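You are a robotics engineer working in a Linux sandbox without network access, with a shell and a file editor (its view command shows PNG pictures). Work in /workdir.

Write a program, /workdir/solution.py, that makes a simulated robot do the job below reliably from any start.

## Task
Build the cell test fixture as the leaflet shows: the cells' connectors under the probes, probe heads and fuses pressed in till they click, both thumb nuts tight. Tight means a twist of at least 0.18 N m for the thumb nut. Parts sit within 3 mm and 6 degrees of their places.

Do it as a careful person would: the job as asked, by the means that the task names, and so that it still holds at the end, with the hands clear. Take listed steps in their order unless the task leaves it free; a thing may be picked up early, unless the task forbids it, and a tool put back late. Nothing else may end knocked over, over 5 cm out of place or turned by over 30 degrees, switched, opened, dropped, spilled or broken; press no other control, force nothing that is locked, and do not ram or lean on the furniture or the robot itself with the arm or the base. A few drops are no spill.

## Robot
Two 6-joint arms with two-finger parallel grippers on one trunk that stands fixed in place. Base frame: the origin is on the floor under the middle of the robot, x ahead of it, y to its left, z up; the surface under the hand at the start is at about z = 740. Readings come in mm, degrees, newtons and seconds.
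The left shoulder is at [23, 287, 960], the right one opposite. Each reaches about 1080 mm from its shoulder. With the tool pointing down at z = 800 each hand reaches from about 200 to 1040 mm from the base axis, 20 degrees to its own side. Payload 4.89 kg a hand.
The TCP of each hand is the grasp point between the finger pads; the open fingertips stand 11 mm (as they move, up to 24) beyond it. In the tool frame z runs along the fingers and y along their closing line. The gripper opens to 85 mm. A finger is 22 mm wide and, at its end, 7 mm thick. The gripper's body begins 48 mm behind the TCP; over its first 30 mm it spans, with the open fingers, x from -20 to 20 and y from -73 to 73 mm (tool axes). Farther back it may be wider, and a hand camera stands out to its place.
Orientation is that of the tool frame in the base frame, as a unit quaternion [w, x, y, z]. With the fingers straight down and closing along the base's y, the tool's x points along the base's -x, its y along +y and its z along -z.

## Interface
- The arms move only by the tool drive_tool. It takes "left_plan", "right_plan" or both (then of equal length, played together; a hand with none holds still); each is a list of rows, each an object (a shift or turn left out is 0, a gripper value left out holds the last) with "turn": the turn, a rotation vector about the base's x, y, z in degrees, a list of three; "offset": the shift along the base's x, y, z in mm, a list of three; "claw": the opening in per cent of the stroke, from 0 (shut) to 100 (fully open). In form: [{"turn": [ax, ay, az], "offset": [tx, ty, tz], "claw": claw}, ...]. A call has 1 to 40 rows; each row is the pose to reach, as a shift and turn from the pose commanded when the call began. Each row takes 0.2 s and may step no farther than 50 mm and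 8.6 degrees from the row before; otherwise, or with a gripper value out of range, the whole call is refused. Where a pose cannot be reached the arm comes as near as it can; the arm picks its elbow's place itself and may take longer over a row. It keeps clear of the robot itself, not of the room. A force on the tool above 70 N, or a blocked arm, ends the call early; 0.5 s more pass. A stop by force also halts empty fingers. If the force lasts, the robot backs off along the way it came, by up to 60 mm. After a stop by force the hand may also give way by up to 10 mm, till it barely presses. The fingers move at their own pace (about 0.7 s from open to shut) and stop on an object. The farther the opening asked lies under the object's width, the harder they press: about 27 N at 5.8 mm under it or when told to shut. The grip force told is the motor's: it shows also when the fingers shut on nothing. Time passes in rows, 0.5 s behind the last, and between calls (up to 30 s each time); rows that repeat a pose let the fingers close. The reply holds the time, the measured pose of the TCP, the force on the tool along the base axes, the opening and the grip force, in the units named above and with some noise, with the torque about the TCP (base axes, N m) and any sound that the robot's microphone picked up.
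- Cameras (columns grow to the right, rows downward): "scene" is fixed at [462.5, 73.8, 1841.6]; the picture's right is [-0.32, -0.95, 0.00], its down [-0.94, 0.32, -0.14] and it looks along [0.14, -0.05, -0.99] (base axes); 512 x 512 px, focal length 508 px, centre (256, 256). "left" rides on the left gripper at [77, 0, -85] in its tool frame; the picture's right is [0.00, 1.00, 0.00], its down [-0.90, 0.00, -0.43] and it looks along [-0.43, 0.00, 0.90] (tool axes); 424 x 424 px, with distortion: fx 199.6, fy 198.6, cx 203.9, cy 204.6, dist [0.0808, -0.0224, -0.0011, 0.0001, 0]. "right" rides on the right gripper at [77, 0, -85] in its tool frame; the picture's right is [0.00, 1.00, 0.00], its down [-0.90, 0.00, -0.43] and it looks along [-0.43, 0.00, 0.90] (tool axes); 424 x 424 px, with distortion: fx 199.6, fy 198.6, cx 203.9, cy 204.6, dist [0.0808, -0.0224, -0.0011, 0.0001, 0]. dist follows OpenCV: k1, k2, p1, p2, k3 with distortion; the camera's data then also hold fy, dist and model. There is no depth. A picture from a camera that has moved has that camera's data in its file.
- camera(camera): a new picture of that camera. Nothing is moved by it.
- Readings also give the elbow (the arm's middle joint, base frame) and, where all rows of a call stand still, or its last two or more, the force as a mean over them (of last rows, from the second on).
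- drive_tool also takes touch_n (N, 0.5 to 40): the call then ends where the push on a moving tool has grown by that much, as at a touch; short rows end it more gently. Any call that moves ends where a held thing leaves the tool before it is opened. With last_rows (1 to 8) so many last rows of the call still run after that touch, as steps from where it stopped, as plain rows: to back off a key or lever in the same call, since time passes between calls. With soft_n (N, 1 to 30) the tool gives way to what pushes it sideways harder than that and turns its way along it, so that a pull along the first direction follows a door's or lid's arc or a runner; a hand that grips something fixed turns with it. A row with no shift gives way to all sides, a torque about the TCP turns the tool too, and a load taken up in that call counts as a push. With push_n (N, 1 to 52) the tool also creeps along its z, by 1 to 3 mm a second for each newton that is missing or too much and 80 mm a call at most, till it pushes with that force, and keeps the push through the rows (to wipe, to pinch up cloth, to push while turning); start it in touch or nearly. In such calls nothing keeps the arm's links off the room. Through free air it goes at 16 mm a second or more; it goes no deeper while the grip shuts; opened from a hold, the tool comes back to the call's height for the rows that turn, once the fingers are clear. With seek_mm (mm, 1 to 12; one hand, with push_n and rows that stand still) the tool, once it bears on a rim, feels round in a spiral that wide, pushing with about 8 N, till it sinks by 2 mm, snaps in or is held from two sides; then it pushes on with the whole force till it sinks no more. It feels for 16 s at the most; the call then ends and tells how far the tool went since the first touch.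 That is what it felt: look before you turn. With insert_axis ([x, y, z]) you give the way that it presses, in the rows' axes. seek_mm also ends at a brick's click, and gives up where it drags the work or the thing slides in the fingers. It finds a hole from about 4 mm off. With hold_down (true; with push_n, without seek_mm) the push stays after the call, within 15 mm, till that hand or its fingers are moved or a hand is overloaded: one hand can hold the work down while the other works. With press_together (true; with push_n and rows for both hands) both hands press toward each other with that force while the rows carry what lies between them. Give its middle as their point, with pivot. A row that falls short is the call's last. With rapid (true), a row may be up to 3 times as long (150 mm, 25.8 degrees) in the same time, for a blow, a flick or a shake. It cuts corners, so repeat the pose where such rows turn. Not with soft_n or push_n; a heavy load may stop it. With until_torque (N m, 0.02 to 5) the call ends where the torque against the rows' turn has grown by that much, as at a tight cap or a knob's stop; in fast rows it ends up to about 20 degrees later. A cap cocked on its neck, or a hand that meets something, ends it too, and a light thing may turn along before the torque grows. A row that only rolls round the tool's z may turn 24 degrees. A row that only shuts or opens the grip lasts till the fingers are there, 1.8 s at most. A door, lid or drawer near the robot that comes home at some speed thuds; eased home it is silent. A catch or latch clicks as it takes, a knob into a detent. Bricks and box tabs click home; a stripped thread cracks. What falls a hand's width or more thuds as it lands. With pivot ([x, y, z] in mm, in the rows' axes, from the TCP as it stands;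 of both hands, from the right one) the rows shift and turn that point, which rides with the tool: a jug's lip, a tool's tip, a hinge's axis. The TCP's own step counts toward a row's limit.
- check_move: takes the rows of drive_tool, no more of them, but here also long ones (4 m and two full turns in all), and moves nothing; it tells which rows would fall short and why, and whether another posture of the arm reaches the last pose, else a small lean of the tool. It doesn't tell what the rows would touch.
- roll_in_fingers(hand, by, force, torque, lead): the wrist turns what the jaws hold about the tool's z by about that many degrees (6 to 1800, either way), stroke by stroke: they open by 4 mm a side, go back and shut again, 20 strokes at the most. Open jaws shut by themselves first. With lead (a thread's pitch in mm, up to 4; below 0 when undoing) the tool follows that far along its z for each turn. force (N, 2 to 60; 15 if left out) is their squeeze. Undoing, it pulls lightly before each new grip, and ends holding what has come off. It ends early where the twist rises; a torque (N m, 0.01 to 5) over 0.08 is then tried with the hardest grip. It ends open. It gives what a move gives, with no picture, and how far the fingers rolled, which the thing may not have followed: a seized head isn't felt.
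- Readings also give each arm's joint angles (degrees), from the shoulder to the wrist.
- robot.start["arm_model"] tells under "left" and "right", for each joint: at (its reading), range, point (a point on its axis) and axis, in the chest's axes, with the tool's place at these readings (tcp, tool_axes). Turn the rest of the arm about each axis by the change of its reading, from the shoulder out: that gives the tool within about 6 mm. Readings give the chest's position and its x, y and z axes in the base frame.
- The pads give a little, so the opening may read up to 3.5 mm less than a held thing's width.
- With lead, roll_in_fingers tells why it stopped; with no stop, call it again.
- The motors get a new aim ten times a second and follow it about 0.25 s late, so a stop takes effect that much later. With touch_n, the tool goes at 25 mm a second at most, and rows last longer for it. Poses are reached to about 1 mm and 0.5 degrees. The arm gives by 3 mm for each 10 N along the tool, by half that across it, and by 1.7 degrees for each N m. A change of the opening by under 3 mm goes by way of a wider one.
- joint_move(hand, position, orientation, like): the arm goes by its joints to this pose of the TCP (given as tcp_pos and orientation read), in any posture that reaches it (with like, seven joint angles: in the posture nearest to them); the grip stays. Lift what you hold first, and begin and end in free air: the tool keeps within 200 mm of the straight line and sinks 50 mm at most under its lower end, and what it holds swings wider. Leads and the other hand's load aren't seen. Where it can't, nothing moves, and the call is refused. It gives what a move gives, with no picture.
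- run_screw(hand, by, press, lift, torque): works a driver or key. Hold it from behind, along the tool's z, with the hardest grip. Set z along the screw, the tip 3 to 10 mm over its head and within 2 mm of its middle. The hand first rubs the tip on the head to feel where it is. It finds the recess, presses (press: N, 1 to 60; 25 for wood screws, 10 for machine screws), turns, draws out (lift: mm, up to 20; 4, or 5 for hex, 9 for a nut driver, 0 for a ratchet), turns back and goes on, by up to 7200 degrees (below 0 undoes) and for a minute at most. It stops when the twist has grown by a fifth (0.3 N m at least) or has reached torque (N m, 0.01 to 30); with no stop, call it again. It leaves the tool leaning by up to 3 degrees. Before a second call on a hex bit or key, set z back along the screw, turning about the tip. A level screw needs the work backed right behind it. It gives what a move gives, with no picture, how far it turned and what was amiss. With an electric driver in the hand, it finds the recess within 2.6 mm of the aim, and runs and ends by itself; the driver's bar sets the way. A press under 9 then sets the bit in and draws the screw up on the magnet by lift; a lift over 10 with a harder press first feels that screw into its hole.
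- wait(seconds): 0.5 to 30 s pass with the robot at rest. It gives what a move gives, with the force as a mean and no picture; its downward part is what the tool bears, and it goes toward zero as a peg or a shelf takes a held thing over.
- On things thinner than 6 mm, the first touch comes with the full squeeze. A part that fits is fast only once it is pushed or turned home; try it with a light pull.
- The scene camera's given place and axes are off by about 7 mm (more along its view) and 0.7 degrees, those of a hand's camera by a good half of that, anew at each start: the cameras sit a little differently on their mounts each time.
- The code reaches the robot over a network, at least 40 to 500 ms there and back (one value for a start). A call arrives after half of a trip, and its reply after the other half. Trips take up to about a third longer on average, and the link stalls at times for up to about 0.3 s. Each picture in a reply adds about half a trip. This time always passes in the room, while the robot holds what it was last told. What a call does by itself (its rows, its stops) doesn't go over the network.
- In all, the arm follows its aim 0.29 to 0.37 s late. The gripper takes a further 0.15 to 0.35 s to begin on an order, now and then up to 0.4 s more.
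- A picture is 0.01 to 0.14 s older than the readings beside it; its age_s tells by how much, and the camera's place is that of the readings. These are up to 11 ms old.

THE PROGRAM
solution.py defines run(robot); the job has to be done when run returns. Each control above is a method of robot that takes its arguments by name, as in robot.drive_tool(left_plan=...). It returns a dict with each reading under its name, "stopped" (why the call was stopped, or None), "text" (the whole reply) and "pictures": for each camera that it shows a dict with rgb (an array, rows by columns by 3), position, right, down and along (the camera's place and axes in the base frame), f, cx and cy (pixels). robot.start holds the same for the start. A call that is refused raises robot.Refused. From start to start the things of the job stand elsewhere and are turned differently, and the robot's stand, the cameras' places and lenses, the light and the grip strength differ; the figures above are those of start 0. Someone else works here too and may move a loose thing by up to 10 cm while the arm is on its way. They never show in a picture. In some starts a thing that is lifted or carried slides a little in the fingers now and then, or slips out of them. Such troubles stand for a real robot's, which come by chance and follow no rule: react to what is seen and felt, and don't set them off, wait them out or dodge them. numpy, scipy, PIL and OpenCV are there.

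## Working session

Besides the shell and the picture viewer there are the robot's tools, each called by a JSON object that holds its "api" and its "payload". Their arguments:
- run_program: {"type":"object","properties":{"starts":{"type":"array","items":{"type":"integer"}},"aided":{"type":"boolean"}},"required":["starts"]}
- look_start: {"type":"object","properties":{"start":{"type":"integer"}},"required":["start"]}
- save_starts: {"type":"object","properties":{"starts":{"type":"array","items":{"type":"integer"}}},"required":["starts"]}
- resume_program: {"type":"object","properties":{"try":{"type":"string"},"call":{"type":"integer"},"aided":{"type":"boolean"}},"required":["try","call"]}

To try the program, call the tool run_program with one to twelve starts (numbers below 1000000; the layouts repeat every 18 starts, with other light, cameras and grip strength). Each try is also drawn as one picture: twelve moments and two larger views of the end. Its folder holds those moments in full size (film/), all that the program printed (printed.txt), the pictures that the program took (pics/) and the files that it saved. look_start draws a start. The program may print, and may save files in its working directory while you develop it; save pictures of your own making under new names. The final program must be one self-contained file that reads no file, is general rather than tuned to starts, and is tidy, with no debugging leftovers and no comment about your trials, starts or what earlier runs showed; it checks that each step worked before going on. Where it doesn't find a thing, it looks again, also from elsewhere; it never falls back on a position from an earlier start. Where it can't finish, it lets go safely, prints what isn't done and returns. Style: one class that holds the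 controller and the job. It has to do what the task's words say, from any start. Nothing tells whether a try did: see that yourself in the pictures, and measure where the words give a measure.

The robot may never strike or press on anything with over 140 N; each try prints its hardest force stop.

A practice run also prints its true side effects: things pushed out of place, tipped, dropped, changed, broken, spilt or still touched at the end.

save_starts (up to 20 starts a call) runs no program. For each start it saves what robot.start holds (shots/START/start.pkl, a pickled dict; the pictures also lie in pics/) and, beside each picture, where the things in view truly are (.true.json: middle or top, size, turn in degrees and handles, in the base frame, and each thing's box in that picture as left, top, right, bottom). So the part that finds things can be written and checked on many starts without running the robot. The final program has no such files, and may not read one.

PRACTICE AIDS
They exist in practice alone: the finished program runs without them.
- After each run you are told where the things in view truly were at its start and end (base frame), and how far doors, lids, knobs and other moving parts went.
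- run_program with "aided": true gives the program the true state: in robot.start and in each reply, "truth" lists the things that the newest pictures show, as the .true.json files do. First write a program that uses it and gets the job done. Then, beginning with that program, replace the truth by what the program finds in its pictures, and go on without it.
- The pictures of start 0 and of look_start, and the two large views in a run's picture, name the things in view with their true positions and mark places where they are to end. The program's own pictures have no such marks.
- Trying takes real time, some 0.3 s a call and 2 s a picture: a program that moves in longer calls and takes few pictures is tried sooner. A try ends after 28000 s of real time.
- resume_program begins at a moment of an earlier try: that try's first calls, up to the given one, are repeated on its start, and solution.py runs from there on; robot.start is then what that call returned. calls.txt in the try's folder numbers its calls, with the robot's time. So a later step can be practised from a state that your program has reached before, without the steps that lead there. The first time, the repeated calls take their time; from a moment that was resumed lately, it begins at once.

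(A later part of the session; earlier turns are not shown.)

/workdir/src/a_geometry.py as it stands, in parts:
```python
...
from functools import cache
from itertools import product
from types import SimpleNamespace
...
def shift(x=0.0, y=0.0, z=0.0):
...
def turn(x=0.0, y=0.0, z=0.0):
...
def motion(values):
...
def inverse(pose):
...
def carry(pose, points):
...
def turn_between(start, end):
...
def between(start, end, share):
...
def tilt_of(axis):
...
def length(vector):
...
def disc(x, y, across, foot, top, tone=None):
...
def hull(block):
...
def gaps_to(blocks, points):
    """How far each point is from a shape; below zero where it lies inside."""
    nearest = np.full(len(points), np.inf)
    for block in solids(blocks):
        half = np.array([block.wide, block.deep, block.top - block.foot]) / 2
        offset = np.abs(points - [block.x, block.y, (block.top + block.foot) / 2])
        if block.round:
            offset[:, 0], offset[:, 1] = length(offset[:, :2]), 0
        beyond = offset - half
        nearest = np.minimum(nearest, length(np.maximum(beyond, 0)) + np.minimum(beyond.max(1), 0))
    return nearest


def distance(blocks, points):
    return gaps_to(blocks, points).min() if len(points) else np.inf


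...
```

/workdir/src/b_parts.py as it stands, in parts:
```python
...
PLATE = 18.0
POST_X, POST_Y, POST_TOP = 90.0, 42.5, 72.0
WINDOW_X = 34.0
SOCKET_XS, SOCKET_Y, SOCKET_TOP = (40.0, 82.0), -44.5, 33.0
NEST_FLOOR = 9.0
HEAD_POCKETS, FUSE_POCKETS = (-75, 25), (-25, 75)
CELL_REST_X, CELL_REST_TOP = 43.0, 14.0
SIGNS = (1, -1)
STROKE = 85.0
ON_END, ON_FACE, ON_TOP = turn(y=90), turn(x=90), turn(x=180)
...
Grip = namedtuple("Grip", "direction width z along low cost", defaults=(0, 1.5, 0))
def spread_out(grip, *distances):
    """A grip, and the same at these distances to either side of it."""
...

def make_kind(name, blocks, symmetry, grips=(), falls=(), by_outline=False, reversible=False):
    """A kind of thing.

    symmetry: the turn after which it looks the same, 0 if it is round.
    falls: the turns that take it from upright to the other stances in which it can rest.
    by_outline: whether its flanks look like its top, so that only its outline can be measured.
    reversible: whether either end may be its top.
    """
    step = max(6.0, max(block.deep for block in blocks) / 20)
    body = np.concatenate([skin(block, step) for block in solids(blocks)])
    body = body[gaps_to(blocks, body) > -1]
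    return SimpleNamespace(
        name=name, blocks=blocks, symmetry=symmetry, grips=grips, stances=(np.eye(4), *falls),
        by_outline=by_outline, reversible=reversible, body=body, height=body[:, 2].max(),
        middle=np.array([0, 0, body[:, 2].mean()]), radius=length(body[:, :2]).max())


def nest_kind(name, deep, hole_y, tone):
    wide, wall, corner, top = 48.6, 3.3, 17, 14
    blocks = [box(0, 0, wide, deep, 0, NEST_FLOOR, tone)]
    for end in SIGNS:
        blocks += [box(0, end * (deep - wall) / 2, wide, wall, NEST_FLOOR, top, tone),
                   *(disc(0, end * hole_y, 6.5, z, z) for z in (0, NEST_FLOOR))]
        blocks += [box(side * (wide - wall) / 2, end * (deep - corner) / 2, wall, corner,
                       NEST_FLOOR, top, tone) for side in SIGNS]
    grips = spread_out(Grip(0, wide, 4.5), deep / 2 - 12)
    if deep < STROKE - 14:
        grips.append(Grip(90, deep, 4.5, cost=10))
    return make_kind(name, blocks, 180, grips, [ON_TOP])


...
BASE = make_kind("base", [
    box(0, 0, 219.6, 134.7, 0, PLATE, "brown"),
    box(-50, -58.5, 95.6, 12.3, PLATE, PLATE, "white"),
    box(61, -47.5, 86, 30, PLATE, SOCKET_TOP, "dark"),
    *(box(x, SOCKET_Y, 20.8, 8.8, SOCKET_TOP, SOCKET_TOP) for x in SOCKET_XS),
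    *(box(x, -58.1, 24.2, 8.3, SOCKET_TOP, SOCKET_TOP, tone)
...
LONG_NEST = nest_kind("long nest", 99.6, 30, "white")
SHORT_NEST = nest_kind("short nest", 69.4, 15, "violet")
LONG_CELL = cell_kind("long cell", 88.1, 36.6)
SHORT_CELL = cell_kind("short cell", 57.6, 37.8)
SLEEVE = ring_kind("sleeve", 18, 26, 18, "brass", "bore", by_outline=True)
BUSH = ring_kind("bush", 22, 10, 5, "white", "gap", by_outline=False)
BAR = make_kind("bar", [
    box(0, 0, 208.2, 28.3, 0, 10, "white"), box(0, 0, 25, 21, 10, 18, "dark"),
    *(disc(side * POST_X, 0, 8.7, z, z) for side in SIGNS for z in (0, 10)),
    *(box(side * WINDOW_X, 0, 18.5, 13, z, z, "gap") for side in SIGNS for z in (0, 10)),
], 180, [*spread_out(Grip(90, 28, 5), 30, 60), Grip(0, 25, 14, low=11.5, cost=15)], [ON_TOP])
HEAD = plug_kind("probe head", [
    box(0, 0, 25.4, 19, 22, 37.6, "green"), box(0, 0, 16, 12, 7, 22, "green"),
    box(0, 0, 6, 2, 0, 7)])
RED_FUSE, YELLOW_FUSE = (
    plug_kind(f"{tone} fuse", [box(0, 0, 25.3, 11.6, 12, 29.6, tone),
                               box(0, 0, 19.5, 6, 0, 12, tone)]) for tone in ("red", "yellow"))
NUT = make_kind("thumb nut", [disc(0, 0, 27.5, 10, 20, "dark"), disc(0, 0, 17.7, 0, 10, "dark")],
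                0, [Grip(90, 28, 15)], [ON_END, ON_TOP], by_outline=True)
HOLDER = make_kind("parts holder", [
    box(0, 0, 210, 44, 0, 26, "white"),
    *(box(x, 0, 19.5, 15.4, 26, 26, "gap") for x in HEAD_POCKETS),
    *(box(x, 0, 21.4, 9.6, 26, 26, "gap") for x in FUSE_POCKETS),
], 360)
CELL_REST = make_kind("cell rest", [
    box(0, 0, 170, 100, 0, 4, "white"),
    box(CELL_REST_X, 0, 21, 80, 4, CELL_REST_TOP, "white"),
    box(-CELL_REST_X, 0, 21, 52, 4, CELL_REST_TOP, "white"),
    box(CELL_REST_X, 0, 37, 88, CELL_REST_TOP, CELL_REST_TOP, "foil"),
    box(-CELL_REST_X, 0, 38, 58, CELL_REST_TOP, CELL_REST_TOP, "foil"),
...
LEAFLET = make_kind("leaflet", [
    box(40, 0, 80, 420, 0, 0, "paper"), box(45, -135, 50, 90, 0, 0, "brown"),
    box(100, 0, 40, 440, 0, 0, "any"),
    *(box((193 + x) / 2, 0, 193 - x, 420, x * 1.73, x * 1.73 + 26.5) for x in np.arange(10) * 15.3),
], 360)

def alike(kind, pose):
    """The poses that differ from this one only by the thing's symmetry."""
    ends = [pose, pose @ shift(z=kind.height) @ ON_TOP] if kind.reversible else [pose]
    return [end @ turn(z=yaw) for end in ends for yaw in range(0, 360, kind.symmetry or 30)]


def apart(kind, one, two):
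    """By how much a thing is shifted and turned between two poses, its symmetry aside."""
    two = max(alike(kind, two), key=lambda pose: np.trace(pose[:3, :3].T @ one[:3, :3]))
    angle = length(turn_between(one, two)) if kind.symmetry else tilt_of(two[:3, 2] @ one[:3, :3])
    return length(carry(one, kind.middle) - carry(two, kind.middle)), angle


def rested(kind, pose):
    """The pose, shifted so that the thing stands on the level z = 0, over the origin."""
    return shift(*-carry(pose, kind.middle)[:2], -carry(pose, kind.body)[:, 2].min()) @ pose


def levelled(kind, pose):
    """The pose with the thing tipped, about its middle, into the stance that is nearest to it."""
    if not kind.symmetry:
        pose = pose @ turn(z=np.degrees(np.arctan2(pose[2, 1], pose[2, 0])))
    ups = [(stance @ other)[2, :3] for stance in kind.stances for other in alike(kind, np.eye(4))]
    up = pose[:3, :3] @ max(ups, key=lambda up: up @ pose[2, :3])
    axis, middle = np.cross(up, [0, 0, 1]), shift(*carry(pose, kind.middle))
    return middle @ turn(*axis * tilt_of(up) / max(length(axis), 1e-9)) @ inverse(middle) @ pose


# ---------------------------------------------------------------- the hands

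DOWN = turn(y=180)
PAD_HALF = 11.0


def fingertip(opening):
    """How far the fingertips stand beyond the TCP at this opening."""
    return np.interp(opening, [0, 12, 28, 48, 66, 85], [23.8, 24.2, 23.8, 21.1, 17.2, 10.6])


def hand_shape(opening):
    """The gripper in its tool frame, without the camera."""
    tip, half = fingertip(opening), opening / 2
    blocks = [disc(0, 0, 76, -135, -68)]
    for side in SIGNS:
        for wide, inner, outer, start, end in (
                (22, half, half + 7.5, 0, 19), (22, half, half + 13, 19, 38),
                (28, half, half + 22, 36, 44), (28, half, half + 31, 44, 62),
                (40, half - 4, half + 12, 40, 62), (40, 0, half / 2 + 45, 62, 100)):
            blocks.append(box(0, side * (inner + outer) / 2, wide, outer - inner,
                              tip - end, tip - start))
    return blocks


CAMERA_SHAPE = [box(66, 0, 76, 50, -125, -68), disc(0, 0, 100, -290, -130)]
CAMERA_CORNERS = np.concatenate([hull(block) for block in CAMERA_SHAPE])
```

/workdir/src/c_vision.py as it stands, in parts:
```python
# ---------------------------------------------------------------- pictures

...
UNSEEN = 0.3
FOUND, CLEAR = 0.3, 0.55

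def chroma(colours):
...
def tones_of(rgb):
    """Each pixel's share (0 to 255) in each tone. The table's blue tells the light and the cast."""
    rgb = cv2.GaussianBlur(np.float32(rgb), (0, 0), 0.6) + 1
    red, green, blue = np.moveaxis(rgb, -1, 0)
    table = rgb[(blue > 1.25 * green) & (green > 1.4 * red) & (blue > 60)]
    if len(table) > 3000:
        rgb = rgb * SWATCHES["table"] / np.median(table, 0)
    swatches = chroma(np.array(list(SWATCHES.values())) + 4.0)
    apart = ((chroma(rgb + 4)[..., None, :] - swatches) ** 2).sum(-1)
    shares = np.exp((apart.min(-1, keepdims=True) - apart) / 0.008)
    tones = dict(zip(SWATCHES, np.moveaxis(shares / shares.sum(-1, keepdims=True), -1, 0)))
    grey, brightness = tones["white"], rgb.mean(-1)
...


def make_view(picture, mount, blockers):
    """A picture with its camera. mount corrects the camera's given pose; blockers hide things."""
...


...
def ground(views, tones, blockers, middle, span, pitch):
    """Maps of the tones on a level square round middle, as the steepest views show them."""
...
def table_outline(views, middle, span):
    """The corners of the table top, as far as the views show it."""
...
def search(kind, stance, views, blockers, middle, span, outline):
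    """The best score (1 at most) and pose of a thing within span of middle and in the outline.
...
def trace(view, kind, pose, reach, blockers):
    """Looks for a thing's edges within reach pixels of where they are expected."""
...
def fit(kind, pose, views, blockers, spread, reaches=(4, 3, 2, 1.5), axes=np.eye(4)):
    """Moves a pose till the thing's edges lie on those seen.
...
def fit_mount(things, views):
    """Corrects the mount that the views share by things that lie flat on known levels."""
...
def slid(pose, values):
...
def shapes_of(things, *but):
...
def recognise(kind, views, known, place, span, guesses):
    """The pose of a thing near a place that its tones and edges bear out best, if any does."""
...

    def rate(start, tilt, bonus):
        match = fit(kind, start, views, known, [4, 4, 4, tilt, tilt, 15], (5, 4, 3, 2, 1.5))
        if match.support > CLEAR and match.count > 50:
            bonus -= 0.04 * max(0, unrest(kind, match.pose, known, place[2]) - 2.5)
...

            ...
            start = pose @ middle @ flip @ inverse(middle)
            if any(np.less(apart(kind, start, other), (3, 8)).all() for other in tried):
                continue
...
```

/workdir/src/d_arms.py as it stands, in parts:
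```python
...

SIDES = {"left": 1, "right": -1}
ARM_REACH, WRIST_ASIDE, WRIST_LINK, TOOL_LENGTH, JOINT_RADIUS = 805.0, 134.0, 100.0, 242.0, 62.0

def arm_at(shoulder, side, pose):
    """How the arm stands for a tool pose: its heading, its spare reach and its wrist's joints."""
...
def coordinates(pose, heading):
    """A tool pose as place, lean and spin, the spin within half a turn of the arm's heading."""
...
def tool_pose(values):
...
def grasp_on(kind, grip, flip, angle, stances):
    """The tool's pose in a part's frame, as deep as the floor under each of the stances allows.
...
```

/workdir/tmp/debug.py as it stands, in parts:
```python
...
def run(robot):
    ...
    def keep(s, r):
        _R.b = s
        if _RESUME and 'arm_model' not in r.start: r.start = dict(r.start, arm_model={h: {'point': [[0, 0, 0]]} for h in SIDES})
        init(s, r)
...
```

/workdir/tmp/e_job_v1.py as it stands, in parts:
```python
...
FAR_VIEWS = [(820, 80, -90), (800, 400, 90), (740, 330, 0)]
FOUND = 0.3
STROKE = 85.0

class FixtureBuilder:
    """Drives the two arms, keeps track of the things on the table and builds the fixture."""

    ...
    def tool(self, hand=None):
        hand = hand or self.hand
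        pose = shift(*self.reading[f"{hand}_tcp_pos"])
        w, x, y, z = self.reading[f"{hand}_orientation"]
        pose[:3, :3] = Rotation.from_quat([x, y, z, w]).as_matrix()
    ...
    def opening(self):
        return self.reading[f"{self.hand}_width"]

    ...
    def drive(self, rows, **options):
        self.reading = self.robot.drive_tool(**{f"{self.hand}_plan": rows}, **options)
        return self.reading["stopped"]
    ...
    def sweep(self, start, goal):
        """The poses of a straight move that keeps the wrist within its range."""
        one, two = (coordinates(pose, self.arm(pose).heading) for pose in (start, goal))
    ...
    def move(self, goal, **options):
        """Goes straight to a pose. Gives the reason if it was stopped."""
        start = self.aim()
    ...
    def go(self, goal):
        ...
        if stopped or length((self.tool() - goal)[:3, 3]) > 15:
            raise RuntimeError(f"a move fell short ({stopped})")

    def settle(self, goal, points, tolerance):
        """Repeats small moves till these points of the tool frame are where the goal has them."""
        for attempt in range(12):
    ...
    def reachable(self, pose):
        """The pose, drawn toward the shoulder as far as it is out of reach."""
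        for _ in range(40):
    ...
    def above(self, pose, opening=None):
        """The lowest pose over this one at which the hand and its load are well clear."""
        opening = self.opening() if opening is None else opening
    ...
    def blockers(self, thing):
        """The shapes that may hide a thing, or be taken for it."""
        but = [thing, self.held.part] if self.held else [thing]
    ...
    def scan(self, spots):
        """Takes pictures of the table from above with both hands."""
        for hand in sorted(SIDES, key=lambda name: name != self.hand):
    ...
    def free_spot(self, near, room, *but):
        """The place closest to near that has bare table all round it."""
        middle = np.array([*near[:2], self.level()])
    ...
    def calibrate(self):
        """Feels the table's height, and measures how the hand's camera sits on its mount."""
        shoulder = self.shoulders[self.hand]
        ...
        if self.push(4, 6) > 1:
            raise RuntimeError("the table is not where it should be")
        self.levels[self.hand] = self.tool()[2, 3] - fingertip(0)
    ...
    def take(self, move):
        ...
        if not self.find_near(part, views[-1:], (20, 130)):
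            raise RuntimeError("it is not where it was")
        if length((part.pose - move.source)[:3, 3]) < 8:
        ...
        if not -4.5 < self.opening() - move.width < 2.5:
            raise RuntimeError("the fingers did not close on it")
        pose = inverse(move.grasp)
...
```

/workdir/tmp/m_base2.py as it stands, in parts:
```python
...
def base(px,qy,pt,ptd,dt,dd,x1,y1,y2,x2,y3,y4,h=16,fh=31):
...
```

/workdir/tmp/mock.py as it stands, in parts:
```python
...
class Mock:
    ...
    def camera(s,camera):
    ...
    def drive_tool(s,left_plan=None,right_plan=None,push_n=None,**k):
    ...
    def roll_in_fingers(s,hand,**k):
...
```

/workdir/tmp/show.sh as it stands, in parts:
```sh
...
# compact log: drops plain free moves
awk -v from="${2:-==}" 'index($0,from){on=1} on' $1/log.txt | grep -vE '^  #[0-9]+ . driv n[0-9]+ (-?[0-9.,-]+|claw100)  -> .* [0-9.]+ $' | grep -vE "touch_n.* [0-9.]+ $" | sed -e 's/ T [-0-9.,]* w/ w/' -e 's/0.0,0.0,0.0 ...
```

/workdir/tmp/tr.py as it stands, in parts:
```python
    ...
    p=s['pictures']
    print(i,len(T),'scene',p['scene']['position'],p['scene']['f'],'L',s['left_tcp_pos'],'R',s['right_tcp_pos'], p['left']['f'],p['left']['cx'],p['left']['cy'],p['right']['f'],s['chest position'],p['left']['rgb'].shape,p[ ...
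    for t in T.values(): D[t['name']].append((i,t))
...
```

{"api": "resume_program", "payload": {"try": "012_start2", "call": 465, "aided": true}}

```text
start 2: the program ran to its end; ended at 1154 s after 7 calls; force stops 0; side effects: none; picture: runs/014_start2/film.png
truly, at the start (base frame, mm): fixture base middle [715.0, 227.0, 776.0], turned 86.0 degrees; long cell nest middle [726.0, 478.0, 747.0], turned -154.0 degrees; long reference cell middle [870.0, 460.0, 756.0], turned 3.0 degrees; short cell nest middle [993.0, 551.0, 747.0], turned 58.0 degrees; short reference cell middle [875.0, 374.0, 756.0], turned 3.0 degrees; probe bar middle [873.0, 138.0, 749.0], turned -104.0 degrees; spacer sleeve middle [557.0, 183.0, 753.0], turned -109.0 degrees; clamp bush middle [497.0, 54.0, 745.0], turned -144.0 degrees; spacer sleeve middle [600.0, 171.0, 753.0], turned -74.0 degrees; clamp bush middle [884.0, -133.0, 745.0], turned 111.0 degrees; thumb nut middle [836.0, -83.0, 750.0], turned 6.0 degrees; probe head middle [764.0, -142.0, 759.0], turned -67.0 degrees; thumb nut middle [704.0, -270.0, 750.0], turned -59.0 degrees; probe head middle [856.0, -31.0, 759.0], turned 52.0 degrees; red fuse plug middle [660.0, 37.0, 755.0], turned -76.0 degrees; yellow fuse plug middle [612.0, 58.0, 755.0], turned 100.0 degrees
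truly, at the end (base frame, mm): fixture base middle [714.0, 227.0, 776.0], turned 87.0 degrees; long cell nest middle [702.0, 183.0, 765.0], turned -93.0 degrees; long reference cell middle [701.0, 183.0, 769.0], turned 176.0 degrees; short cell nest middle [690.0, 252.0, 765.0], turned 87.0 degrees; short reference cell middle [690.0, 251.0, 769.0], turned 177.0 degrees; probe bar middle [672.0, 230.0, 793.0], turned 87.0 degrees; spacer sleeve middle [666.0, 140.0, 771.0], turned -175.0 degrees; clamp bush middle [667.0, 140.0, 799.0], turned -148.0 degrees; spacer sleeve middle [677.0, 320.0, 771.0], turned -70.0 degrees; thumb nut middle [677.0, 320.0, 814.0], turned 43.0 degrees; probe head middle [674.0, 264.0, 791.0], turned 86.0 degrees; thumb nut middle [666.0, 140.0, 814.0], turned -173.0 degrees; probe head middle [670.0, 197.0, 791.0], turned 86.0 degrees; red fuse plug middle [660.0, 37.0, 755.0], turned -76.0 degrees; yellow fuse plug middle [612.0, 58.0, 755.0], turned 100.0 degrees; parts holder middle [700.0, -85.0, 753.0], turned -90.0 degrees
    {'name': 'fixture base', 'centre': [714.0, 227.0, 776.0], 'size': [220.0, 135.0, 72.0], 'yaw': 87.0, 'tilt': 0, 'foot_top_z': [740.0, 812.0]}
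    {'name': 'thumb nut', 'centre': [677.0, 320.0, 814.0], 'size': [28.0, 28.0, 21.0], 'yaw': 43.0, 'tilt': 0, 'foot_top_z': [804.0, 825.0]}
    {'name': 'thumb nut', 'centre': [666.0, 140.0, 814.0], 'size': [28.0, 28.0, 21.0], 'yaw': -163.0, 'tilt': 0, 'foot_top_z': [804.0, 825.0]}
0.26 [666.1, 139.9, 837.5] [0.0, 0.0, 0.04] ['fingers rolled: 0.0', 'strokes: 2', 'stopped: the twist at the wrist rose to the torque asked for']
    {'name': 'fixture base', 'centre': [714.0, 227.0, 776.0], 'size': [220.0, 135.0, 72.0], 'yaw': 87.0, 'tilt': 0, 'foot_top_z': [740.0, 812.0]}
    {'name': 'thumb nut', 'centre': [677.0, 320.0, 814.0], 'size': [28.0, 28.0, 21.0], 'yaw': 43.0, 'tilt': 0, 'foot_top_z': [804.0, 825.0]}
    {'name': 'thumb nut', 'centre': [666.0, 140.0, 814.0], 'size': [28.0, 28.0, 21.0], 'yaw': -165.0, 'tilt': 0, 'foot_top_z': [804.0, 825.0]}
0.35 [665.8, 140.3, 837.6] [0.01, 0.0, 0.0] ['fingers rolled: 0.0', 'strokes: 2', 'stopped: the twist at the wrist rose to the torque asked for']
    {'name': 'fixture base', 'centre': [714.0, 227.0, 776.0], 'size': [220.0, 135.0, 72.0], 'yaw': 87.0, 'tilt': 0, 'foot_top_z': [740.0, 812.0]}
    {'name': 'thumb nut', 'centre': [677.0, 320.0, 814.0], 'size': [28.0, 28.0, 21.0], 'yaw': 43.0, 'tilt': 0, 'foot_top_z': [804.0, 825.0]}
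    {'name': 'thumb nut', 'centre': [666.0, 140.0, 814.0], 'size': [28.0, 28.0, 21.0], 'yaw': -168.0, 'tilt': 0, 'foot_top_z': [804.0, 825.0]}
0.5 [665.5, 140.7, 837.6] [0.0, 0.01, -0.01] ['fingers rolled: 0.0', 'strokes: 2', 'stopped: the twist at the wrist rose to the torque asked for']
    {'name': 'fixture base', 'centre': [714.0, 227.0, 776.0], 'size': [220.0, 135.0, 72.0], 'yaw': 87.0, 'tilt': 0, 'foot_top_z': [740.0, 812.0]}
    {'name': 'thumb nut', 'centre': [677.0, 320.0, 814.0], 'size': [28.0, 28.0, 21.0], 'yaw': 43.0, 'tilt': 0, 'foot_top_z': [804.0, 825.0]}
    {'name': 'thumb nut', 'centre': [666.0, 140.0, 814.0], 'size': [28.0, 28.0, 21.0], 'yaw': -173.0, 'tilt': 0, 'foot_top_z': [804.0, 825.0]}
```

```bash
cd /workdir && grep -E "push_n|roll|LEFT|^==|HOLD (thumb|probe|red|yel|bush)" runs/012_start2/log.txt | sed -n '/== probe head/,$p' | awk '/HOLD/{h=$0;next} /push_n/&&h{print h;h=""} {print}' | sed -e 's/ T [-0-9.,]* w/ w/' -e 's/0.0,0.0,0.0 //' | cut -c1-175
```

```text
== probe head at #289 t=523.6 cpu 57
    HOLD probe head v[306] (675.0,261.8,803.3 y85.9 t0.5) sup 0.80 d(tool) -0.12,-0.22,0.02 rot -0.0,-0.7,-0.0 err -0.0,-0.4,-0.9 yaw -0.1 tilt 1
  #308 l driv n24 {'push_n': 5} -> 675.0,266.9,820.2 F -1.5,-0.7,5.6 w 20.1 33.1 heard: snap
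  #309 l driv n8 {'push_n': 10} -> 675.0,267.0,820.2 F -2.9,-0.1,8.7 w 20.1 33.0 
  LEFT -0.8
== probe head at #312 t=560.3 cpu 60
    HOLD probe head v[330] (670.6,196.6,803.9 y86.3 t0.3) sup 0.66 d(tool) 0.13,-0.09,-0.00 rot -0.0,-0.3,-0.0 err 1.6,-0.5,-0.3 yaw 0.3 tilt 3
  #334 r driv n24 {'push_n': 5} -> 670.6,197.9,820.2 F -1.2,-2.5,4.4 w 20.2 33.0 heard: snap
  #335 r driv n8 {'push_n': 10} -> 670.7,197.8,820.1 F -3.0,-5.6,9.7 w 20.2 32.7 
  LEFT 0.4
== bush at #338 t=602.9 cpu 62
    HOLD bush v[355] (677.5,319.4,820.9 y56.1 t0.4) sup 0.95 d(tool) 0.16,0.04,0.00 rot -0.0,0.1,0.0 err 1.5,0.3,-0.1 yaw 0.0 tilt 1
  #359 r driv n21 {'push_n': 5} -> 675.3,317.1,822.2 F 0.6,1.9,4.9 w 21.7 33.3 
  LEFT -0.5
== bush at #362 t=639.3 cpu 65
    HOLD bush v[380] (667.9,139.7,820.6 y25.9 t0.3) sup 0.75 d(tool) 0.37,-0.03,0.04 rot -0.0,0.1,-0.0 err 0.9,-0.3,0.6 yaw 0.0 tilt 0
  #386 r driv n21 {'push_n': 5} -> 667.5,139.8,826.3 F -0.9,-1.3,3.5 w 22.1 32.5 
  #387 r driv n8 {'push_n': 9} -> 667.8,139.9,819.7 F -1.9,-2.0,10.3 w 22.1 33.3 
  LEFT -0.3
== thumb nut at #390 t=680.1 cpu 69
    HOLD thumb nut v[407] (558.6,-18.5,749.9 y29.9 t0.5) sup 0.95 d(tool) -0.10,0.12,0.06 rot -0.0,-0.1,-0.0 err 1.5,-0.5,-2.1 yaw 0.0 tilt 0
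  #409 r driv n9 {'push_n': 5} -> 558.1,-17.7,772.0 F -1.4,-0.3,5.7 w 27.5 32.4 
  LEFT -1.8
    HOLD thumb nut v[431] (678.9,317.6,821.9 y-4.1 t0.4) sup 0.76 d(tool) 0.24,-0.11,0.14 rot -0.0,-0.2,0.0 err 0.9,-0.4,-1.1 yaw 0.0 tilt 1
  #435 l driv n14 {'push_n': 5} -> 677.6,320.1,843.4 F 1.0,-2.9,4.9 w 28.0 33.0 
  #436 l roll n1  {'by': 1800, 'torque': 0.26, 'lead': 1.25} -> 676.9,319.8,841.0 F -0.3,-0.2,0.4 w 41.8 0.0 fingers rolled: 1040.0 | strokes: 7
  #437 l roll n1  {'by': 1800, 'torque': 0.26, 'lead': 1.25} -> 677.2,318.6,838.2 F 0.2,0.6,0.5 w 41.8 0.1 fingers rolled: 900.0 | strokes: 6
  #438 l roll n1  {'by': 1800, 'torque': 0.26, 'lead': 1.25} -> 676.3,319.6,838.0 F 0.0,0.2,-1.1 w 41.8 0.1 fingers rolled: 202.0 | strokes: 4 | stopped: the twist at the wris
  LEFT 0.4
== thumb nut at #441 t=916.7 cpu 76
    HOLD thumb nut v[460] (666.8,141.0,821.5 y-153.6 t0.2) sup 0.86 d(tool) -0.19,0.17,0.13 rot -0.0,0.1,0.0 err 1.8,-0.0,-2.5 yaw 0.0 tilt 1
  #462 r driv n14 {'push_n': 5} -> 667.1,140.2,843.9 F -0.9,-0.7,4.2 w 27.7 32.7 
  #463 r roll n1  {'by': 1800, 'torque': 0.26, 'lead': 1.25} -> 667.2,140.4,840.9 F 0.7,-0.6,-0.8 w 41.6 0.1 fingers rolled: 1040.0 | strokes: 7
  #464 r roll n1  {'by': 1800, 'torque': 0.26, 'lead': 1.25} -> 666.4,140.0,838.4 F 0.0,0.0,0.4 w 41.6 0.1 fingers rolled: 900.0 | strokes: 6
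  #465 r roll n1  {'by': 1800, 'torque': 0.26, 'lead': 1.25} -> 666.3,139.9,837.3 F 0.0,0.7,-0.3 w 41.6 0.1 fingers rolled: 305.0 | strokes: 4 | stopped: the twist at the wris
  LEFT -0.9
== red fuse at #468 t=1118.9 cpu 78
    HOLD red fuse v[486] (762.0,263.9,781.7 y86.3 t0.6) sup 1.00 d(tool) 0.53,-0.42,-0.01 rot 0.0,-0.8,-0.1 err 1.0,0.8,-0.5 yaw 0.3 tilt 2
  #490 l driv n17 {'push_n': 5} -> 760.6,266.6,808.6 F -1.7,1.8,4.6 w 11.9 33.2 
  #491 l driv n8 {'push_n': 9} -> 760.7,266.7,804.5 F -3.7,2.4,9.4 w 11.9 33.0 
  #492 l driv n8 {'push_n': 10} -> 760.6,266.7,804.2 F -0.9,3.1,10.3 w 11.9 32.9 
  #493 l driv n8 {'push_n': 16} -> 761.2,267.1,800.3 F -4.2,3.0,16.2 w 11.9 33.1 heard: snap
  LEFT -0.2
== yellow fuse at #496 t=1167.4 cpu 81
    HOLD yellow fuse v[515] (764.1,305.7,781.9 y86.1 t0.4) sup 0.82 d(tool) -0.08,-0.25,0.02 rot -0.0,-0.2,-0.1 err 1.2,0.7,-0.3 yaw 0.1 tilt 1
  #517 l driv n17 {'push_n': 5} -> 763.2,306.6,806.1 F -0.7,1.4,4.6 w 12.0 32.6 
  #518 l driv n8 {'push_n': 10} -> 763.3,306.7,804.1 F -2.7,-0.3,9.5 w 12.0 32.8 
  #519 l driv n8 {'push_n': 16} -> 763.2,306.5,800.1 F -4.6,0.3,14.5 w 12.0 32.9 heard: snap
  LEFT -0.5
```

```bash
cd /workdir && python3 - <<'EOF'
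import re
p='src/b_parts.py'; s=open(p).read()
a=s.index('def alike('); b=s.index('# ---------------------------------------------------------------- the hands')
s=s[:a]+'''def alike(kind, pose):
    """The poses that differ from this one only by the thing's symmetry.

    Of a round thing that does not stand upright, the first has its y axis level.
    """
    if not kind.symmetry and abs(pose[2, 2]) < 0.99:
        pose = pose @ turn(z=np.degrees(np.arctan2(pose[2, 1], pose[2, 0])))
    ends = [pose, pose @ shift(z=kind.height) @ ON_TOP] if kind.reversible else [pose]
    return [end @ turn(z=yaw) for end in ends for yaw in range(0, 360, kind.symmetry or 30)]


def nearest(kind, pose, other):
    """Of the poses alike to one, that which is turned least from the other."""
    return max(alike(kind, pose), key=lambda pose: np.trace(pose[:3, :3].T @ other[:3, :3]))


def apart(kind, one, two):
    """By how much a thing is shifted and turned between two poses, its symmetry aside."""
    two = nearest(kind, two, one)
    angle = length(turn_between(one, two)) if kind.symmetry else tilt_of(two[:3, 2] @ one[:3, :3])
    return np.array([length(carry(one, kind.middle) - carry(two, kind.middle)), angle])


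def rested(kind, pose):
    """The pose, shifted so that the thing stands on the level z = 0, over the origin."""
    return shift(*-carry(pose, kind.middle)[:2], -carry(pose, kind.body)[:, 2].min()) @ pose


def levelled(kind, pose):
    """The pose with the thing tipped, about its middle, into the stance that is nearest to it."""
    ups = [(stance @ other)[2, :3] for stance in kind.stances for other in alike(kind, np.eye(4))]
    if not kind.symmetry:
        ups.append(pose[2, :3] * [1, 1, 0] / max(length(pose[2, :2]), 1e-9))
    up = pose[:3, :3] @ max(ups, key=lambda up: up @ pose[2, :3])
    axis, middle = np.cross(up, [0, 0, 1]), shift(*carry(pose, kind.middle))
    return middle @ turn(*axis * tilt_of(up) / max(length(axis), 1e-9)) @ inverse(middle) @ pose


'''+s[b:]
s=s.replace('''def make_kind(name''','''def shallow(grips):
    """These grips, and the same with the fingertips held higher."""
    return grips + [grip._replace(low=grip.low + 3.5, cost=grip.cost + 10) for grip in grips]


def make_kind(name''')
s=s.replace("return make_kind(name, blocks, 180, grips, [ON_TOP])","return make_kind(name, blocks, 180, shallow(grips), [ON_TOP])")
s=s.replace("], 180, [*spread_out(Grip(90, 28, 5), 30, 60), Grip(0, 25, 14, low=11.5, cost=15)], [ON_TOP])","], 180, [*shallow(spread_out(Grip(90, 28, 5), 30, 60)), Grip(0, 25, 14, low=11.5, cost=15)],\n    [ON_TOP])")
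s=s.replace('''def hand_shape(opening):''','''@cache
def hand_shape(opening):''')
open(p,'w').write(s)
p='src/c_vision.py'; s=open(p).read()
s=s.replace("FOUND, CLEAR = 0.3, 0.55","FOUND = 0.3\nFAINT, FAIR, CLEAR = 0.45, 0.55, 0.75")
s=s.replace("match.support > CLEAR and match.count > 50","match.support > FAIR and match.count > 50")
s=s.replace("if any(np.less(apart(kind, start, other), (3, 8)).all() for other in tried):","if any(all(apart(kind, start, other) < (3, 8)) for other in tried):")
s=s.replace('''    apart = ((chroma(rgb + 4)[..., None, :] - swatches) ** 2).sum(-1)
    shares = np.exp((apart.min(-1, keepdims=True) - apart) / 0.008)''','''    unlike = ((chroma(rgb + 4)[..., None, :] - swatches) ** 2).sum(-1)
    shares = np.exp((unlike.min(-1, keepdims=True) - unlike) / 0.008)''')
open(p,'w').write(s)
p='src/a_geometry.py'; s=open(p).read()
s=s.replace("nearest = np.full(len(points), np.inf)","gaps = np.full(len(points), np.inf)").replace("nearest = np.minimum(nearest, length","gaps = np.minimum(gaps, length").replace("    return nearest\n","    return gaps\n")
s=s.replace("from itertools import product","from itertools import chain, islice, product")
open(p,'w').write(s)
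EOF
cat > src/e_job.py <<'EOF'
# ---------------------------------------------------------------- the job

# Each step: the kind of part, its seat on the base, and how far above the seat it first meets it.
STEPS = [
    (LONG_NEST, shift(-45, 9.5, PLATE), 7), (SHORT_NEST, shift(22.6, 24.5, PLATE), 7),
    (LONG_CELL, shift(-45, 9.5, PLATE + NEST_FLOOR) @ turn(z=90), 5),
    (SHORT_CELL, shift(22.6, 24.5, PLATE + NEST_FLOOR) @ turn(z=90), 5),
    *((SLEEVE, shift(side * POST_X, POST_Y, PLATE), 54) for side in SIGNS),
    (BAR, shift(0, POST_Y, PLATE + 26), 28),
    *((HEAD, shift(side * WINDOW_X, POST_Y, PLATE + 14), 22) for side in SIGNS),
    *((BUSH, shift(side * POST_X, POST_Y, PLATE + 36), 18) for side in SIGNS),
    *((NUT, shift(side * POST_X, POST_Y, PLATE + 46), 8) for side in SIGNS),
    *((kind, shift(x, SOCKET_Y, SOCKET_TOP - 12), 12)
      for kind, x in zip((RED_FUSE, YELLOW_FUSE), SOCKET_XS)),
]
CELLS, PLUGS = (LONG_CELL, SHORT_CELL), (HEAD, RED_FUSE, YELLOW_FUSE)
FASTENED = (*PLUGS, NUT)
NUT_TORQUE, NUT_LEAD = 0.32, 1.25

BENCH_MIDDLE, BENCH_SPAN = (720.0, 0.0), 640
NEAR_VIEWS = [(560, 430, 0), (560, 130, 0)]
FAR_VIEWS = [(820, 80, -90), (800, 400, 90), (740, 330, 0)]
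RELAYS = [(560, 0), (450, 120), (450, -120), (700, 0)]
MEETING, MEETING_HEADING = (520, 0, 250), -52
GIVE = 0.47
STEEP, LEVEL = (0, 63), (68, 112)

# Where a part may be put: on which thing (None for the table or the other hand), its poses there,
# how far above them it first meets something, how the hand may lean, and what each pose costs.
Place = namedtuple("Place", "anchor poses entry leans costs", defaults=(0,))

# A way to take a part: the hand, how far it opens, the part's pose and the tool's pose in it.
Move = namedtuple("Move", "hand grip opening source grasp")


def placed(place, pose):
    return place.anchor.pose @ pose if place.anchor else pose


class Setback(Exception):
    """A step did not work out, but may be tried again."""


class FixtureBuilder:
    """Drives the two arms, keeps track of the things on the table and builds the fixture."""

    def __init__(self, robot):
        self.robot = robot
        self.reading = robot.start
        chest, model = np.array(robot.start["chest position"]), robot.start["arm_model"]
        self.shoulders = {hand: chest + model[hand]["point"][0] for hand in SIDES}
        self.aims = {hand: self.tool(hand) for hand in SIDES}
        self.mounts = {hand: np.zeros(6) for hand in SIDES}
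        self.levels = dict.fromkeys(SIDES, 740.0)
        self.hand = "left"
        self.held = None
        self.sunk = 0.0
        self.clicked = False
        self.mishaps = []
        self.views = []
        self.outline = None
        self.base, self.leaflet, self.holder, self.rest = (
            SimpleNamespace(kind=kind, pose=None, last=None)
            for kind in (BASE, LEAFLET, HOLDER, CELL_REST))
        self.parts = [SimpleNamespace(kind=kind, pose=None, last=None, seat=seat, entry=entry,
                                      fitted=False) for kind, seat, entry in STEPS]
        self.things = [self.base, self.leaflet, self.holder, self.rest, *self.parts]

    # ------------------------------------------------------------ readings and plain moves

    def tool(self, hand=None):
        hand = hand or self.hand
        pose = shift(*self.reading[f"{hand}_tcp_pos"])
        w, x, y, z = self.reading[f"{hand}_orientation"]
        pose[:3, :3] = Rotation.from_quat([x, y, z, w]).as_matrix()
        return pose

    def opening(self):
        return self.reading[f"{self.hand}_width"]

    def level(self):
        return self.levels[self.hand]

    def on_table(self, point):
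        return np.array([*point[:2], self.level()])

    def aim(self):
        """The best guess of the commanded pose.

        Every move lands with a little scatter, and a push leaves the command under the tool.
        """
        aim, tool = self.aims[self.hand], self.tool()
        near = length((aim - tool)[:3, 3]) < 4
        return shift(z=-self.sunk) @ (between(aim, tool, 0.5) if near else tool)

    def mishap(self, pose, text):
        """A setback that speaks against working at this tool pose again."""
        self.mishaps.append(pose)
        return Setback(text)

    def lose(self, part, point):
        """Notes that a part has to be looked for, near a point."""
        part.pose, part.last = None, point

    def drive(self, rows, **options):
        self.reading = self.robot.drive_tool(**{f"{self.hand}_plan": rows}, **options)
        self.clicked |= any(sound in self.reading["text"] for sound in ("snap", "click"))
        if self.held and self.opening() < self.held.width - 6:
            self.lose(self.held.part, carry(self.tool() @ self.held.pose, self.held.kind.middle))
            self.held, self.sunk, self.aims[self.hand] = None, 0.0, self.tool()
            raise Setback("it slipped out of the fingers")
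        return self.reading["stopped"]

    def arm(self, pose, hand=None):
        hand = hand or self.hand
        return arm_at(self.shoulders[hand], SIDES[hand], pose)

    def sweep(self, start, goal):
        """The poses of a straight move that keeps the wrist within its range."""
        one, two = (coordinates(pose, self.arm(pose).heading) for pose in (start, goal))
        step = two - one
        count = int(max(length(step[:3]) / 40, (length(step[3:5]) + abs(step[5])) / 7.5)) + 1
        return [tool_pose(one + step * (index + 1) / count) for index in range(count)]

    def move(self, goal, **options):
        """Goes straight to a pose. Gives the reason if it was stopped."""
        start, self.sunk = self.aim(), 0.0
        poses = self.sweep(start, goal)
        for first in range(0, len(poses), 22):
            leg = poses[first:first + 22]
            stopped = self.drive([{"offset": (pose - start)[:3, 3].tolist(),
                                   "turn": turn_between(start, pose).tolist()}
                                  for pose in leg + leg[-1:]], **options)
            start = self.aims[self.hand] = self.tool() if stopped else leg[-1]
            if stopped:
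                return stopped
        return None

    def go(self, goal):
        stopped, tool = self.move(goal), self.tool()
        if stopped or length((tool - goal)[:3, 3]) > 15 or length(turn_between(tool, goal)) > 8:
            raise self.mishap(goal, f"a move fell short ({stopped})")

    def settle(self, goal, points, tolerance):
        """Repeats small moves till these points of the tool frame are where the goal has them."""
        for attempt in range(12):
            error = np.abs(carry(self.tool(), points) - carry(goal, points))
            limit = np.array(tolerance) * (1 + attempt / 8)
            if length(error[:, :2]).max() < limit[0] and error[:, 2].max() < limit[1]:
                return
            if self.move(shift(z=limit[1] * 0.5 * (-1) ** attempt) @ goal, touch_n=6):
                return

    def grip(self, opening):
        if abs(opening - self.opening()) > 3 or self.reading[f"{self.hand}_grasp_force"] > 5:
            self.drive([{"claw": float(np.clip(100 * opening / STROKE, 0, 100))}] * 2)

    def push(self, force, rows, way=(0, 0, 0), **options):
        """Creeps down till the hand pushes with this force, and along a way. Gives how deep."""
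        height = self.tool()[2, 3]
        self.drive([{"offset": (np.array(way) * (row + 1) / rows).tolist()} for row in range(rows)],
                   push_n=force, insert_axis=[0, 0, -1], **options)
        self.aims[self.hand] = self.tool()
        self.sunk = GIVE * max(0.0, self.reading[f"{self.hand}_force"][2])
        return height - self.tool()[2, 3]

    # ------------------------------------------------------------ moves among the things

    def obstacles(self, *but):
        but += (self.held.part,) if self.held else ()
        return np.concatenate([np.zeros((0, 3))] + [
            carry(thing.pose, thing.kind.body) for thing in self.things
            if thing.pose is not None and not any(thing is other for other in but)])

    def clearance(self, pose, opening, points, hand=None, loaded=True):
        """How near the hand, its wrist and what it holds come to these points or the table."""
        joints = self.arm(pose, hand).joints
        local = carry(inverse(pose), points)
        near = local[length(local) < 170]
        high = points[points[:, 2] > joints[:, 2].min() - JOINT_RADIUS - 40]
        gaps = [distance(hand_shape(opening), near),
                distance(CAMERA_SHAPE, local[local[:, 2] < -20]),
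                carry(pose, CAMERA_CORNERS)[:, 2].min() - self.level(),
                joints[:, 2].min() - self.level() - JOINT_RADIUS,
                *(length(high - joint).min(initial=np.inf) - JOINT_RADIUS for joint in joints)]
        if self.held and loaded:
            gaps.append(distance(self.held.kind.blocks, carry(inverse(self.held.pose), near)))
        return min(gaps)

    def reachable(self, pose):
        """The pose, drawn toward the shoulder as far as it is out of reach."""
        for _ in range(80):
            if self.arm(pose).spare > -6:
                break
            inward = (self.shoulders[self.hand] - pose[:3, 3])[:2]
            pose = shift(*5 * inward / length(inward)) @ pose
        return pose

    def above(self, pose, opening=0.0):
        """The lowest pose over this one at which the hand and its load are well clear."""
        opening, points = max(opening, self.opening()), self.obstacles()
        lowest = lowest_of_hand(pose, opening)
        if self.held:
            lowest = min(lowest, carry(pose @ self.held.pose, self.held.kind.body)[:, 2].min())
        for rise in max(0.0, self.level() + 55 - lowest) + np.arange(0, 260, 8):
            raised = self.reachable(shift(z=rise) @ pose)
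            if self.clearance(raised, opening, points) > 16:
                return raised
        raise self.mishap(pose, "there is no room for the hand")

    def rise(self):
        goal = self.above(self.tool())
        if length((goal - self.tool())[:3, 3]) > 5:
            self.go(goal)

    def travel(self, goal):
        """Goes to a pose in free air, over or round what stands between."""
        self.rise()
        start, points = self.tool(), self.obstacles()
        floor = max(start[2, 3], goal[2, 3])
        for back, rise in product((0, 100, 200), (0, 25, 50, 80, 130)):
            ends = [self.reachable(shift(-back, 0, floor + rise - pose[2, 3]) @ pose)
                    for pose in (start, goal)]
            corners = [start, *ends, goal]
            if back + rise == 0 and abs(start[2, 3] - goal[2, 3]) < 25:
                corners = [start, goal]
            poses = [pose for pair in zip(corners, corners[1:]) for pose in self.sweep(*pair)[:-1]]
            if all(self.clearance(pose, self.opening(), points) > 12 for pose in poses):
                for corner, following in zip(corners[1:], corners[2:]):
                    if all(length((corner - end)[:3, 3]) > 8 for end in (self.tool(), following)):
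                        self.go(corner)
                self.go(goal)
                return
        raise self.mishap(goal, "there is no free way for the hand")

    def park(self):
        self.travel(shift(430, 480 * SIDES[self.hand], self.level() + 280) @ DOWN)

    def use(self, hand):
        if hand != self.hand:
            self.park()
            self.hand = hand

    def hands(self):
        """The hands that are free to work, the one in use first."""
        return [self.hand] if self.held else [self.hand, OTHER[self.hand]]

    # ------------------------------------------------------------ looking

    def look(self):
        picture = self.robot.camera(camera=self.hand)["pictures"][self.hand]
        blockers = [(hand_shape(self.opening()), self.tool())]
        if self.held:
            blockers.append((self.held.kind.blocks, self.tool() @ self.held.pose))
        return make_view(picture, self.mounts[self.hand], blockers)

    def look_round(self, place, stations):
        """Pictures of a place from several sides; each station is a spin and a height."""
        self.rise()
        if not self.held:
            self.grip(STROKE)
        heading, views = self.arm(shift(*place) @ DOWN).heading, []
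        for spin, height in stations:
            pose = shift(*place[:2], self.level() + height) @ turn(z=heading + spin) @ DOWN
            self.travel(self.above(pose))
            views.append(self.look())
        return views

    def scan(self, spots):
        """Takes pictures of the table from above with both hands."""
        for hand in self.hands():
            self.use(hand)
            for x, y, yaw in spots:
                side = SIDES[hand]
                pose = shift(x, y * side, self.level() + 220) @ turn(z=yaw * side) @ DOWN
                if self.clearance(pose, STROKE, self.obstacles()) > 30:
                    self.travel(self.reachable(pose))
                    self.grip(STROKE)
                    self.views.append(self.look())
            spots = spots[::-1]

    def blockers(self, thing):
        """The shapes that may hide a thing, or be taken for it."""
        but = [thing, self.held.part] if self.held else [thing]
        return shapes_of(self.things, *but)

    def masks(self, thing, height):
        """Those parts of the blockers that rise above the level on which a thing rests."""
        floor = height + 2 if height > self.level() + 2 else -np.inf
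        return [([block for block in blocks if carry(pose, hull(block))[:, 2].max() > floor], pose)
                for blocks, pose in self.blockers(thing)]

    def spot(self, thing):
        """Looks for an upright thing all over the table in the pictures of the scans."""
        middle, span = self.on_table(BENCH_MIDDLE), BENCH_SPAN
        if thing.kind in CELLS and self.rest.pose is not None:
            along = CELL_REST_X if thing.kind is LONG_CELL else -CELL_REST_X
            middle, span = carry(self.rest.pose, [along, 0, CELL_REST_TOP]), 25
        score, pose = search(thing.kind, np.eye(4), self.views, self.masks(thing, middle[2]),
                             middle, span, self.outline)
        thing.pose = pose if score > FOUND else None

    def survey(self):
        """Finds the things on the table and calibrates both hands."""
        self.views = []
        self.park()
        self.hand = OTHER[self.hand]
        for spots in (NEAR_VIEWS, FAR_VIEWS):
            self.scan(spots)
            self.outline = table_outline(self.views, self.on_table(BENCH_MIDDLE), BENCH_SPAN + 60)
            self.leaflet.pose = None
            self.spot(self.base)
            self.spot(self.leaflet)
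        if self.base.pose is None:
            self.seek(self.base)
        large = [part for part in self.parts if part.kind.radius > 25]
        for thing in (self.holder, self.rest, *large):
            self.spot(thing)
        for hand in self.hands():
            self.use(hand)
            self.calibrate()
        for kind in (*PLUGS, SLEEVE, NUT, BUSH):
            for part in self.parts:
                if part.kind is kind:
                    self.spot(part)
        return True

    def free_spot(self, near, room, *but):
        """The place closest to near that has bare table all round it."""
        middle = self.on_table(near)
        spots, maps = ground(self.views, ["table"], [], middle, 350, 5)
        free = np.uint8(maps["table"] > 0.8)
        for x, y, _ in (self.obstacles(*but) - spots[0, 0]) / 5:
            cv2.circle(free, (round(x), round(y)), 1, 0, -1)
        gaps = 5 * cv2.distanceTransform(np.pad(free, 1), cv2.DIST_L2, 5)[1:-1, 1:-1]
        cost = length(spots - middle) + 20 * np.maximum(room - gaps, 0)
        return spots[np.unravel_index(cost.argmin(), cost.shape)]

    def calibrate(self):
        """Feels the table's height, and measures how the hand's camera sits on its mount."""
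        shoulder = self.shoulders[self.hand]
        place = min((thing.pose[:3, 3] for thing in (self.base, self.holder)
                     if thing.pose is not None), key=lambda point: length(point - shoulder))
        spot = self.free_spot(place + 0.1 * (shoulder - place), 60)
        self.grip(0)
        self.travel(shift(*spot) @ shift(z=130) @ DOWN)
        self.go(shift(z=-75) @ self.tool())
        self.push(4, 28)
        if self.push(4, 5) > 0.5 and self.push(4, 20) > 20:
            raise Setback("the table is not where it should be")
        self.levels[self.hand] = self.tool()[2, 3] - fingertip(0)
        self.go(shift(z=110) @ self.tool())
        views = self.look_round(place, ((-135, 130), (-45, 170), (45, 130), (135, 170)))
        near = [thing for thing in (self.base, self.holder, *self.parts) if thing.pose is not None
                and not thing.kind.by_outline and length(thing.pose[:3, 3] - place) < 220]
        for thing in near:
            thing.pose[2, 3] = self.level()
        fit_mount(near, views)
        self.views += views

    def measure(self, thing, pose, view, depth=1.0):
        """Fits a thing's edges in a view, starting from a pose."""
        spins_unseen = not thing.kind.symmetry and abs(pose[2, 2]) > 0.99
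        spread = [4, 4, depth, 0, 0, 0 if spins_unseen else 8]
        return fit(thing.kind, pose, [view], self.blockers(thing), spread)

    def sight(self, thing, view):
        """Measures a thing anew, round where it was. Gives by how much it has shifted and turned."""
        kind, before = thing.kind, thing.pose
        stance = rested(kind, before)
        middle = (before - stance)[:3, 3]
        best = self.measure(thing, before, view)
        for span, enough in ((20, CLEAR), (130, FAIR)):
            if best.support < enough:
                score, pose = search(kind, stance, [view], self.masks(thing, middle[2]), middle,
                                     span, self.outline)
                match = self.measure(thing, pose, view)
                if score > FOUND and match.support > best.support + 0.05:
                    best = match
        change = apart(kind, before, best.pose)
        if best.support < (FAINT if all(change < (3, 6)) else FAIR + 0.05):
            return None
        self.update(thing, nearest(kind, best.pose, before))
        return change

    def update(self, thing, pose):
        if thing is self.base:
            for part in self.parts:
                if part.fitted:
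                    part.pose = pose @ inverse(thing.pose) @ part.pose
        thing.pose = pose

    def locate(self, thing, point, spin=0):
        """Looks for a thing near a point from three sides, however it lies. Tells if it is there."""
        kind, place = thing.kind, self.on_table(point)
        height = max(100, 1.5 * kind.radius) + abs(spin)
        pose = shift(*place) @ shift(z=height) @ DOWN
        self.use(max(self.hands(), key=lambda hand: min(self.arm(pose, hand).spare, 0)))
        views = self.look_round(place, [(side + spin, height) for side in (-120, 0, 120)])
        known = self.blockers(thing)
        guesses = [search(kind, np.eye(4), views, known, place, 170, self.outline)[1]]
        if kind.grips:
            guesses.append(self.base.pose @ thing.seat)
        pose = recognise(kind, views, known, place, 170, guesses)
        if pose is not None:
            self.update(thing, pose)
        return pose is not None

    def seek(self, thing):
        """Looks for a thing where it was last, and then all over the table."""
        if thing.last is not None and any(self.locate(thing, thing.last, spin) for spin in (0, 40)):
            return
        self.views, tried = [], []
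        self.scan(NEAR_VIEWS + FAR_VIEWS)
        for _ in range(3):
            found = [search(thing.kind, rested(thing.kind, stance), self.views,
                            self.blockers(thing) + tried, self.on_table(BENCH_MIDDLE), BENCH_SPAN,
                            self.outline) for stance in thing.kind.stances]
            point = self.on_table(max(found, key=lambda option: option[0])[1][:3, 3])
            if self.locate(thing, point):
                return
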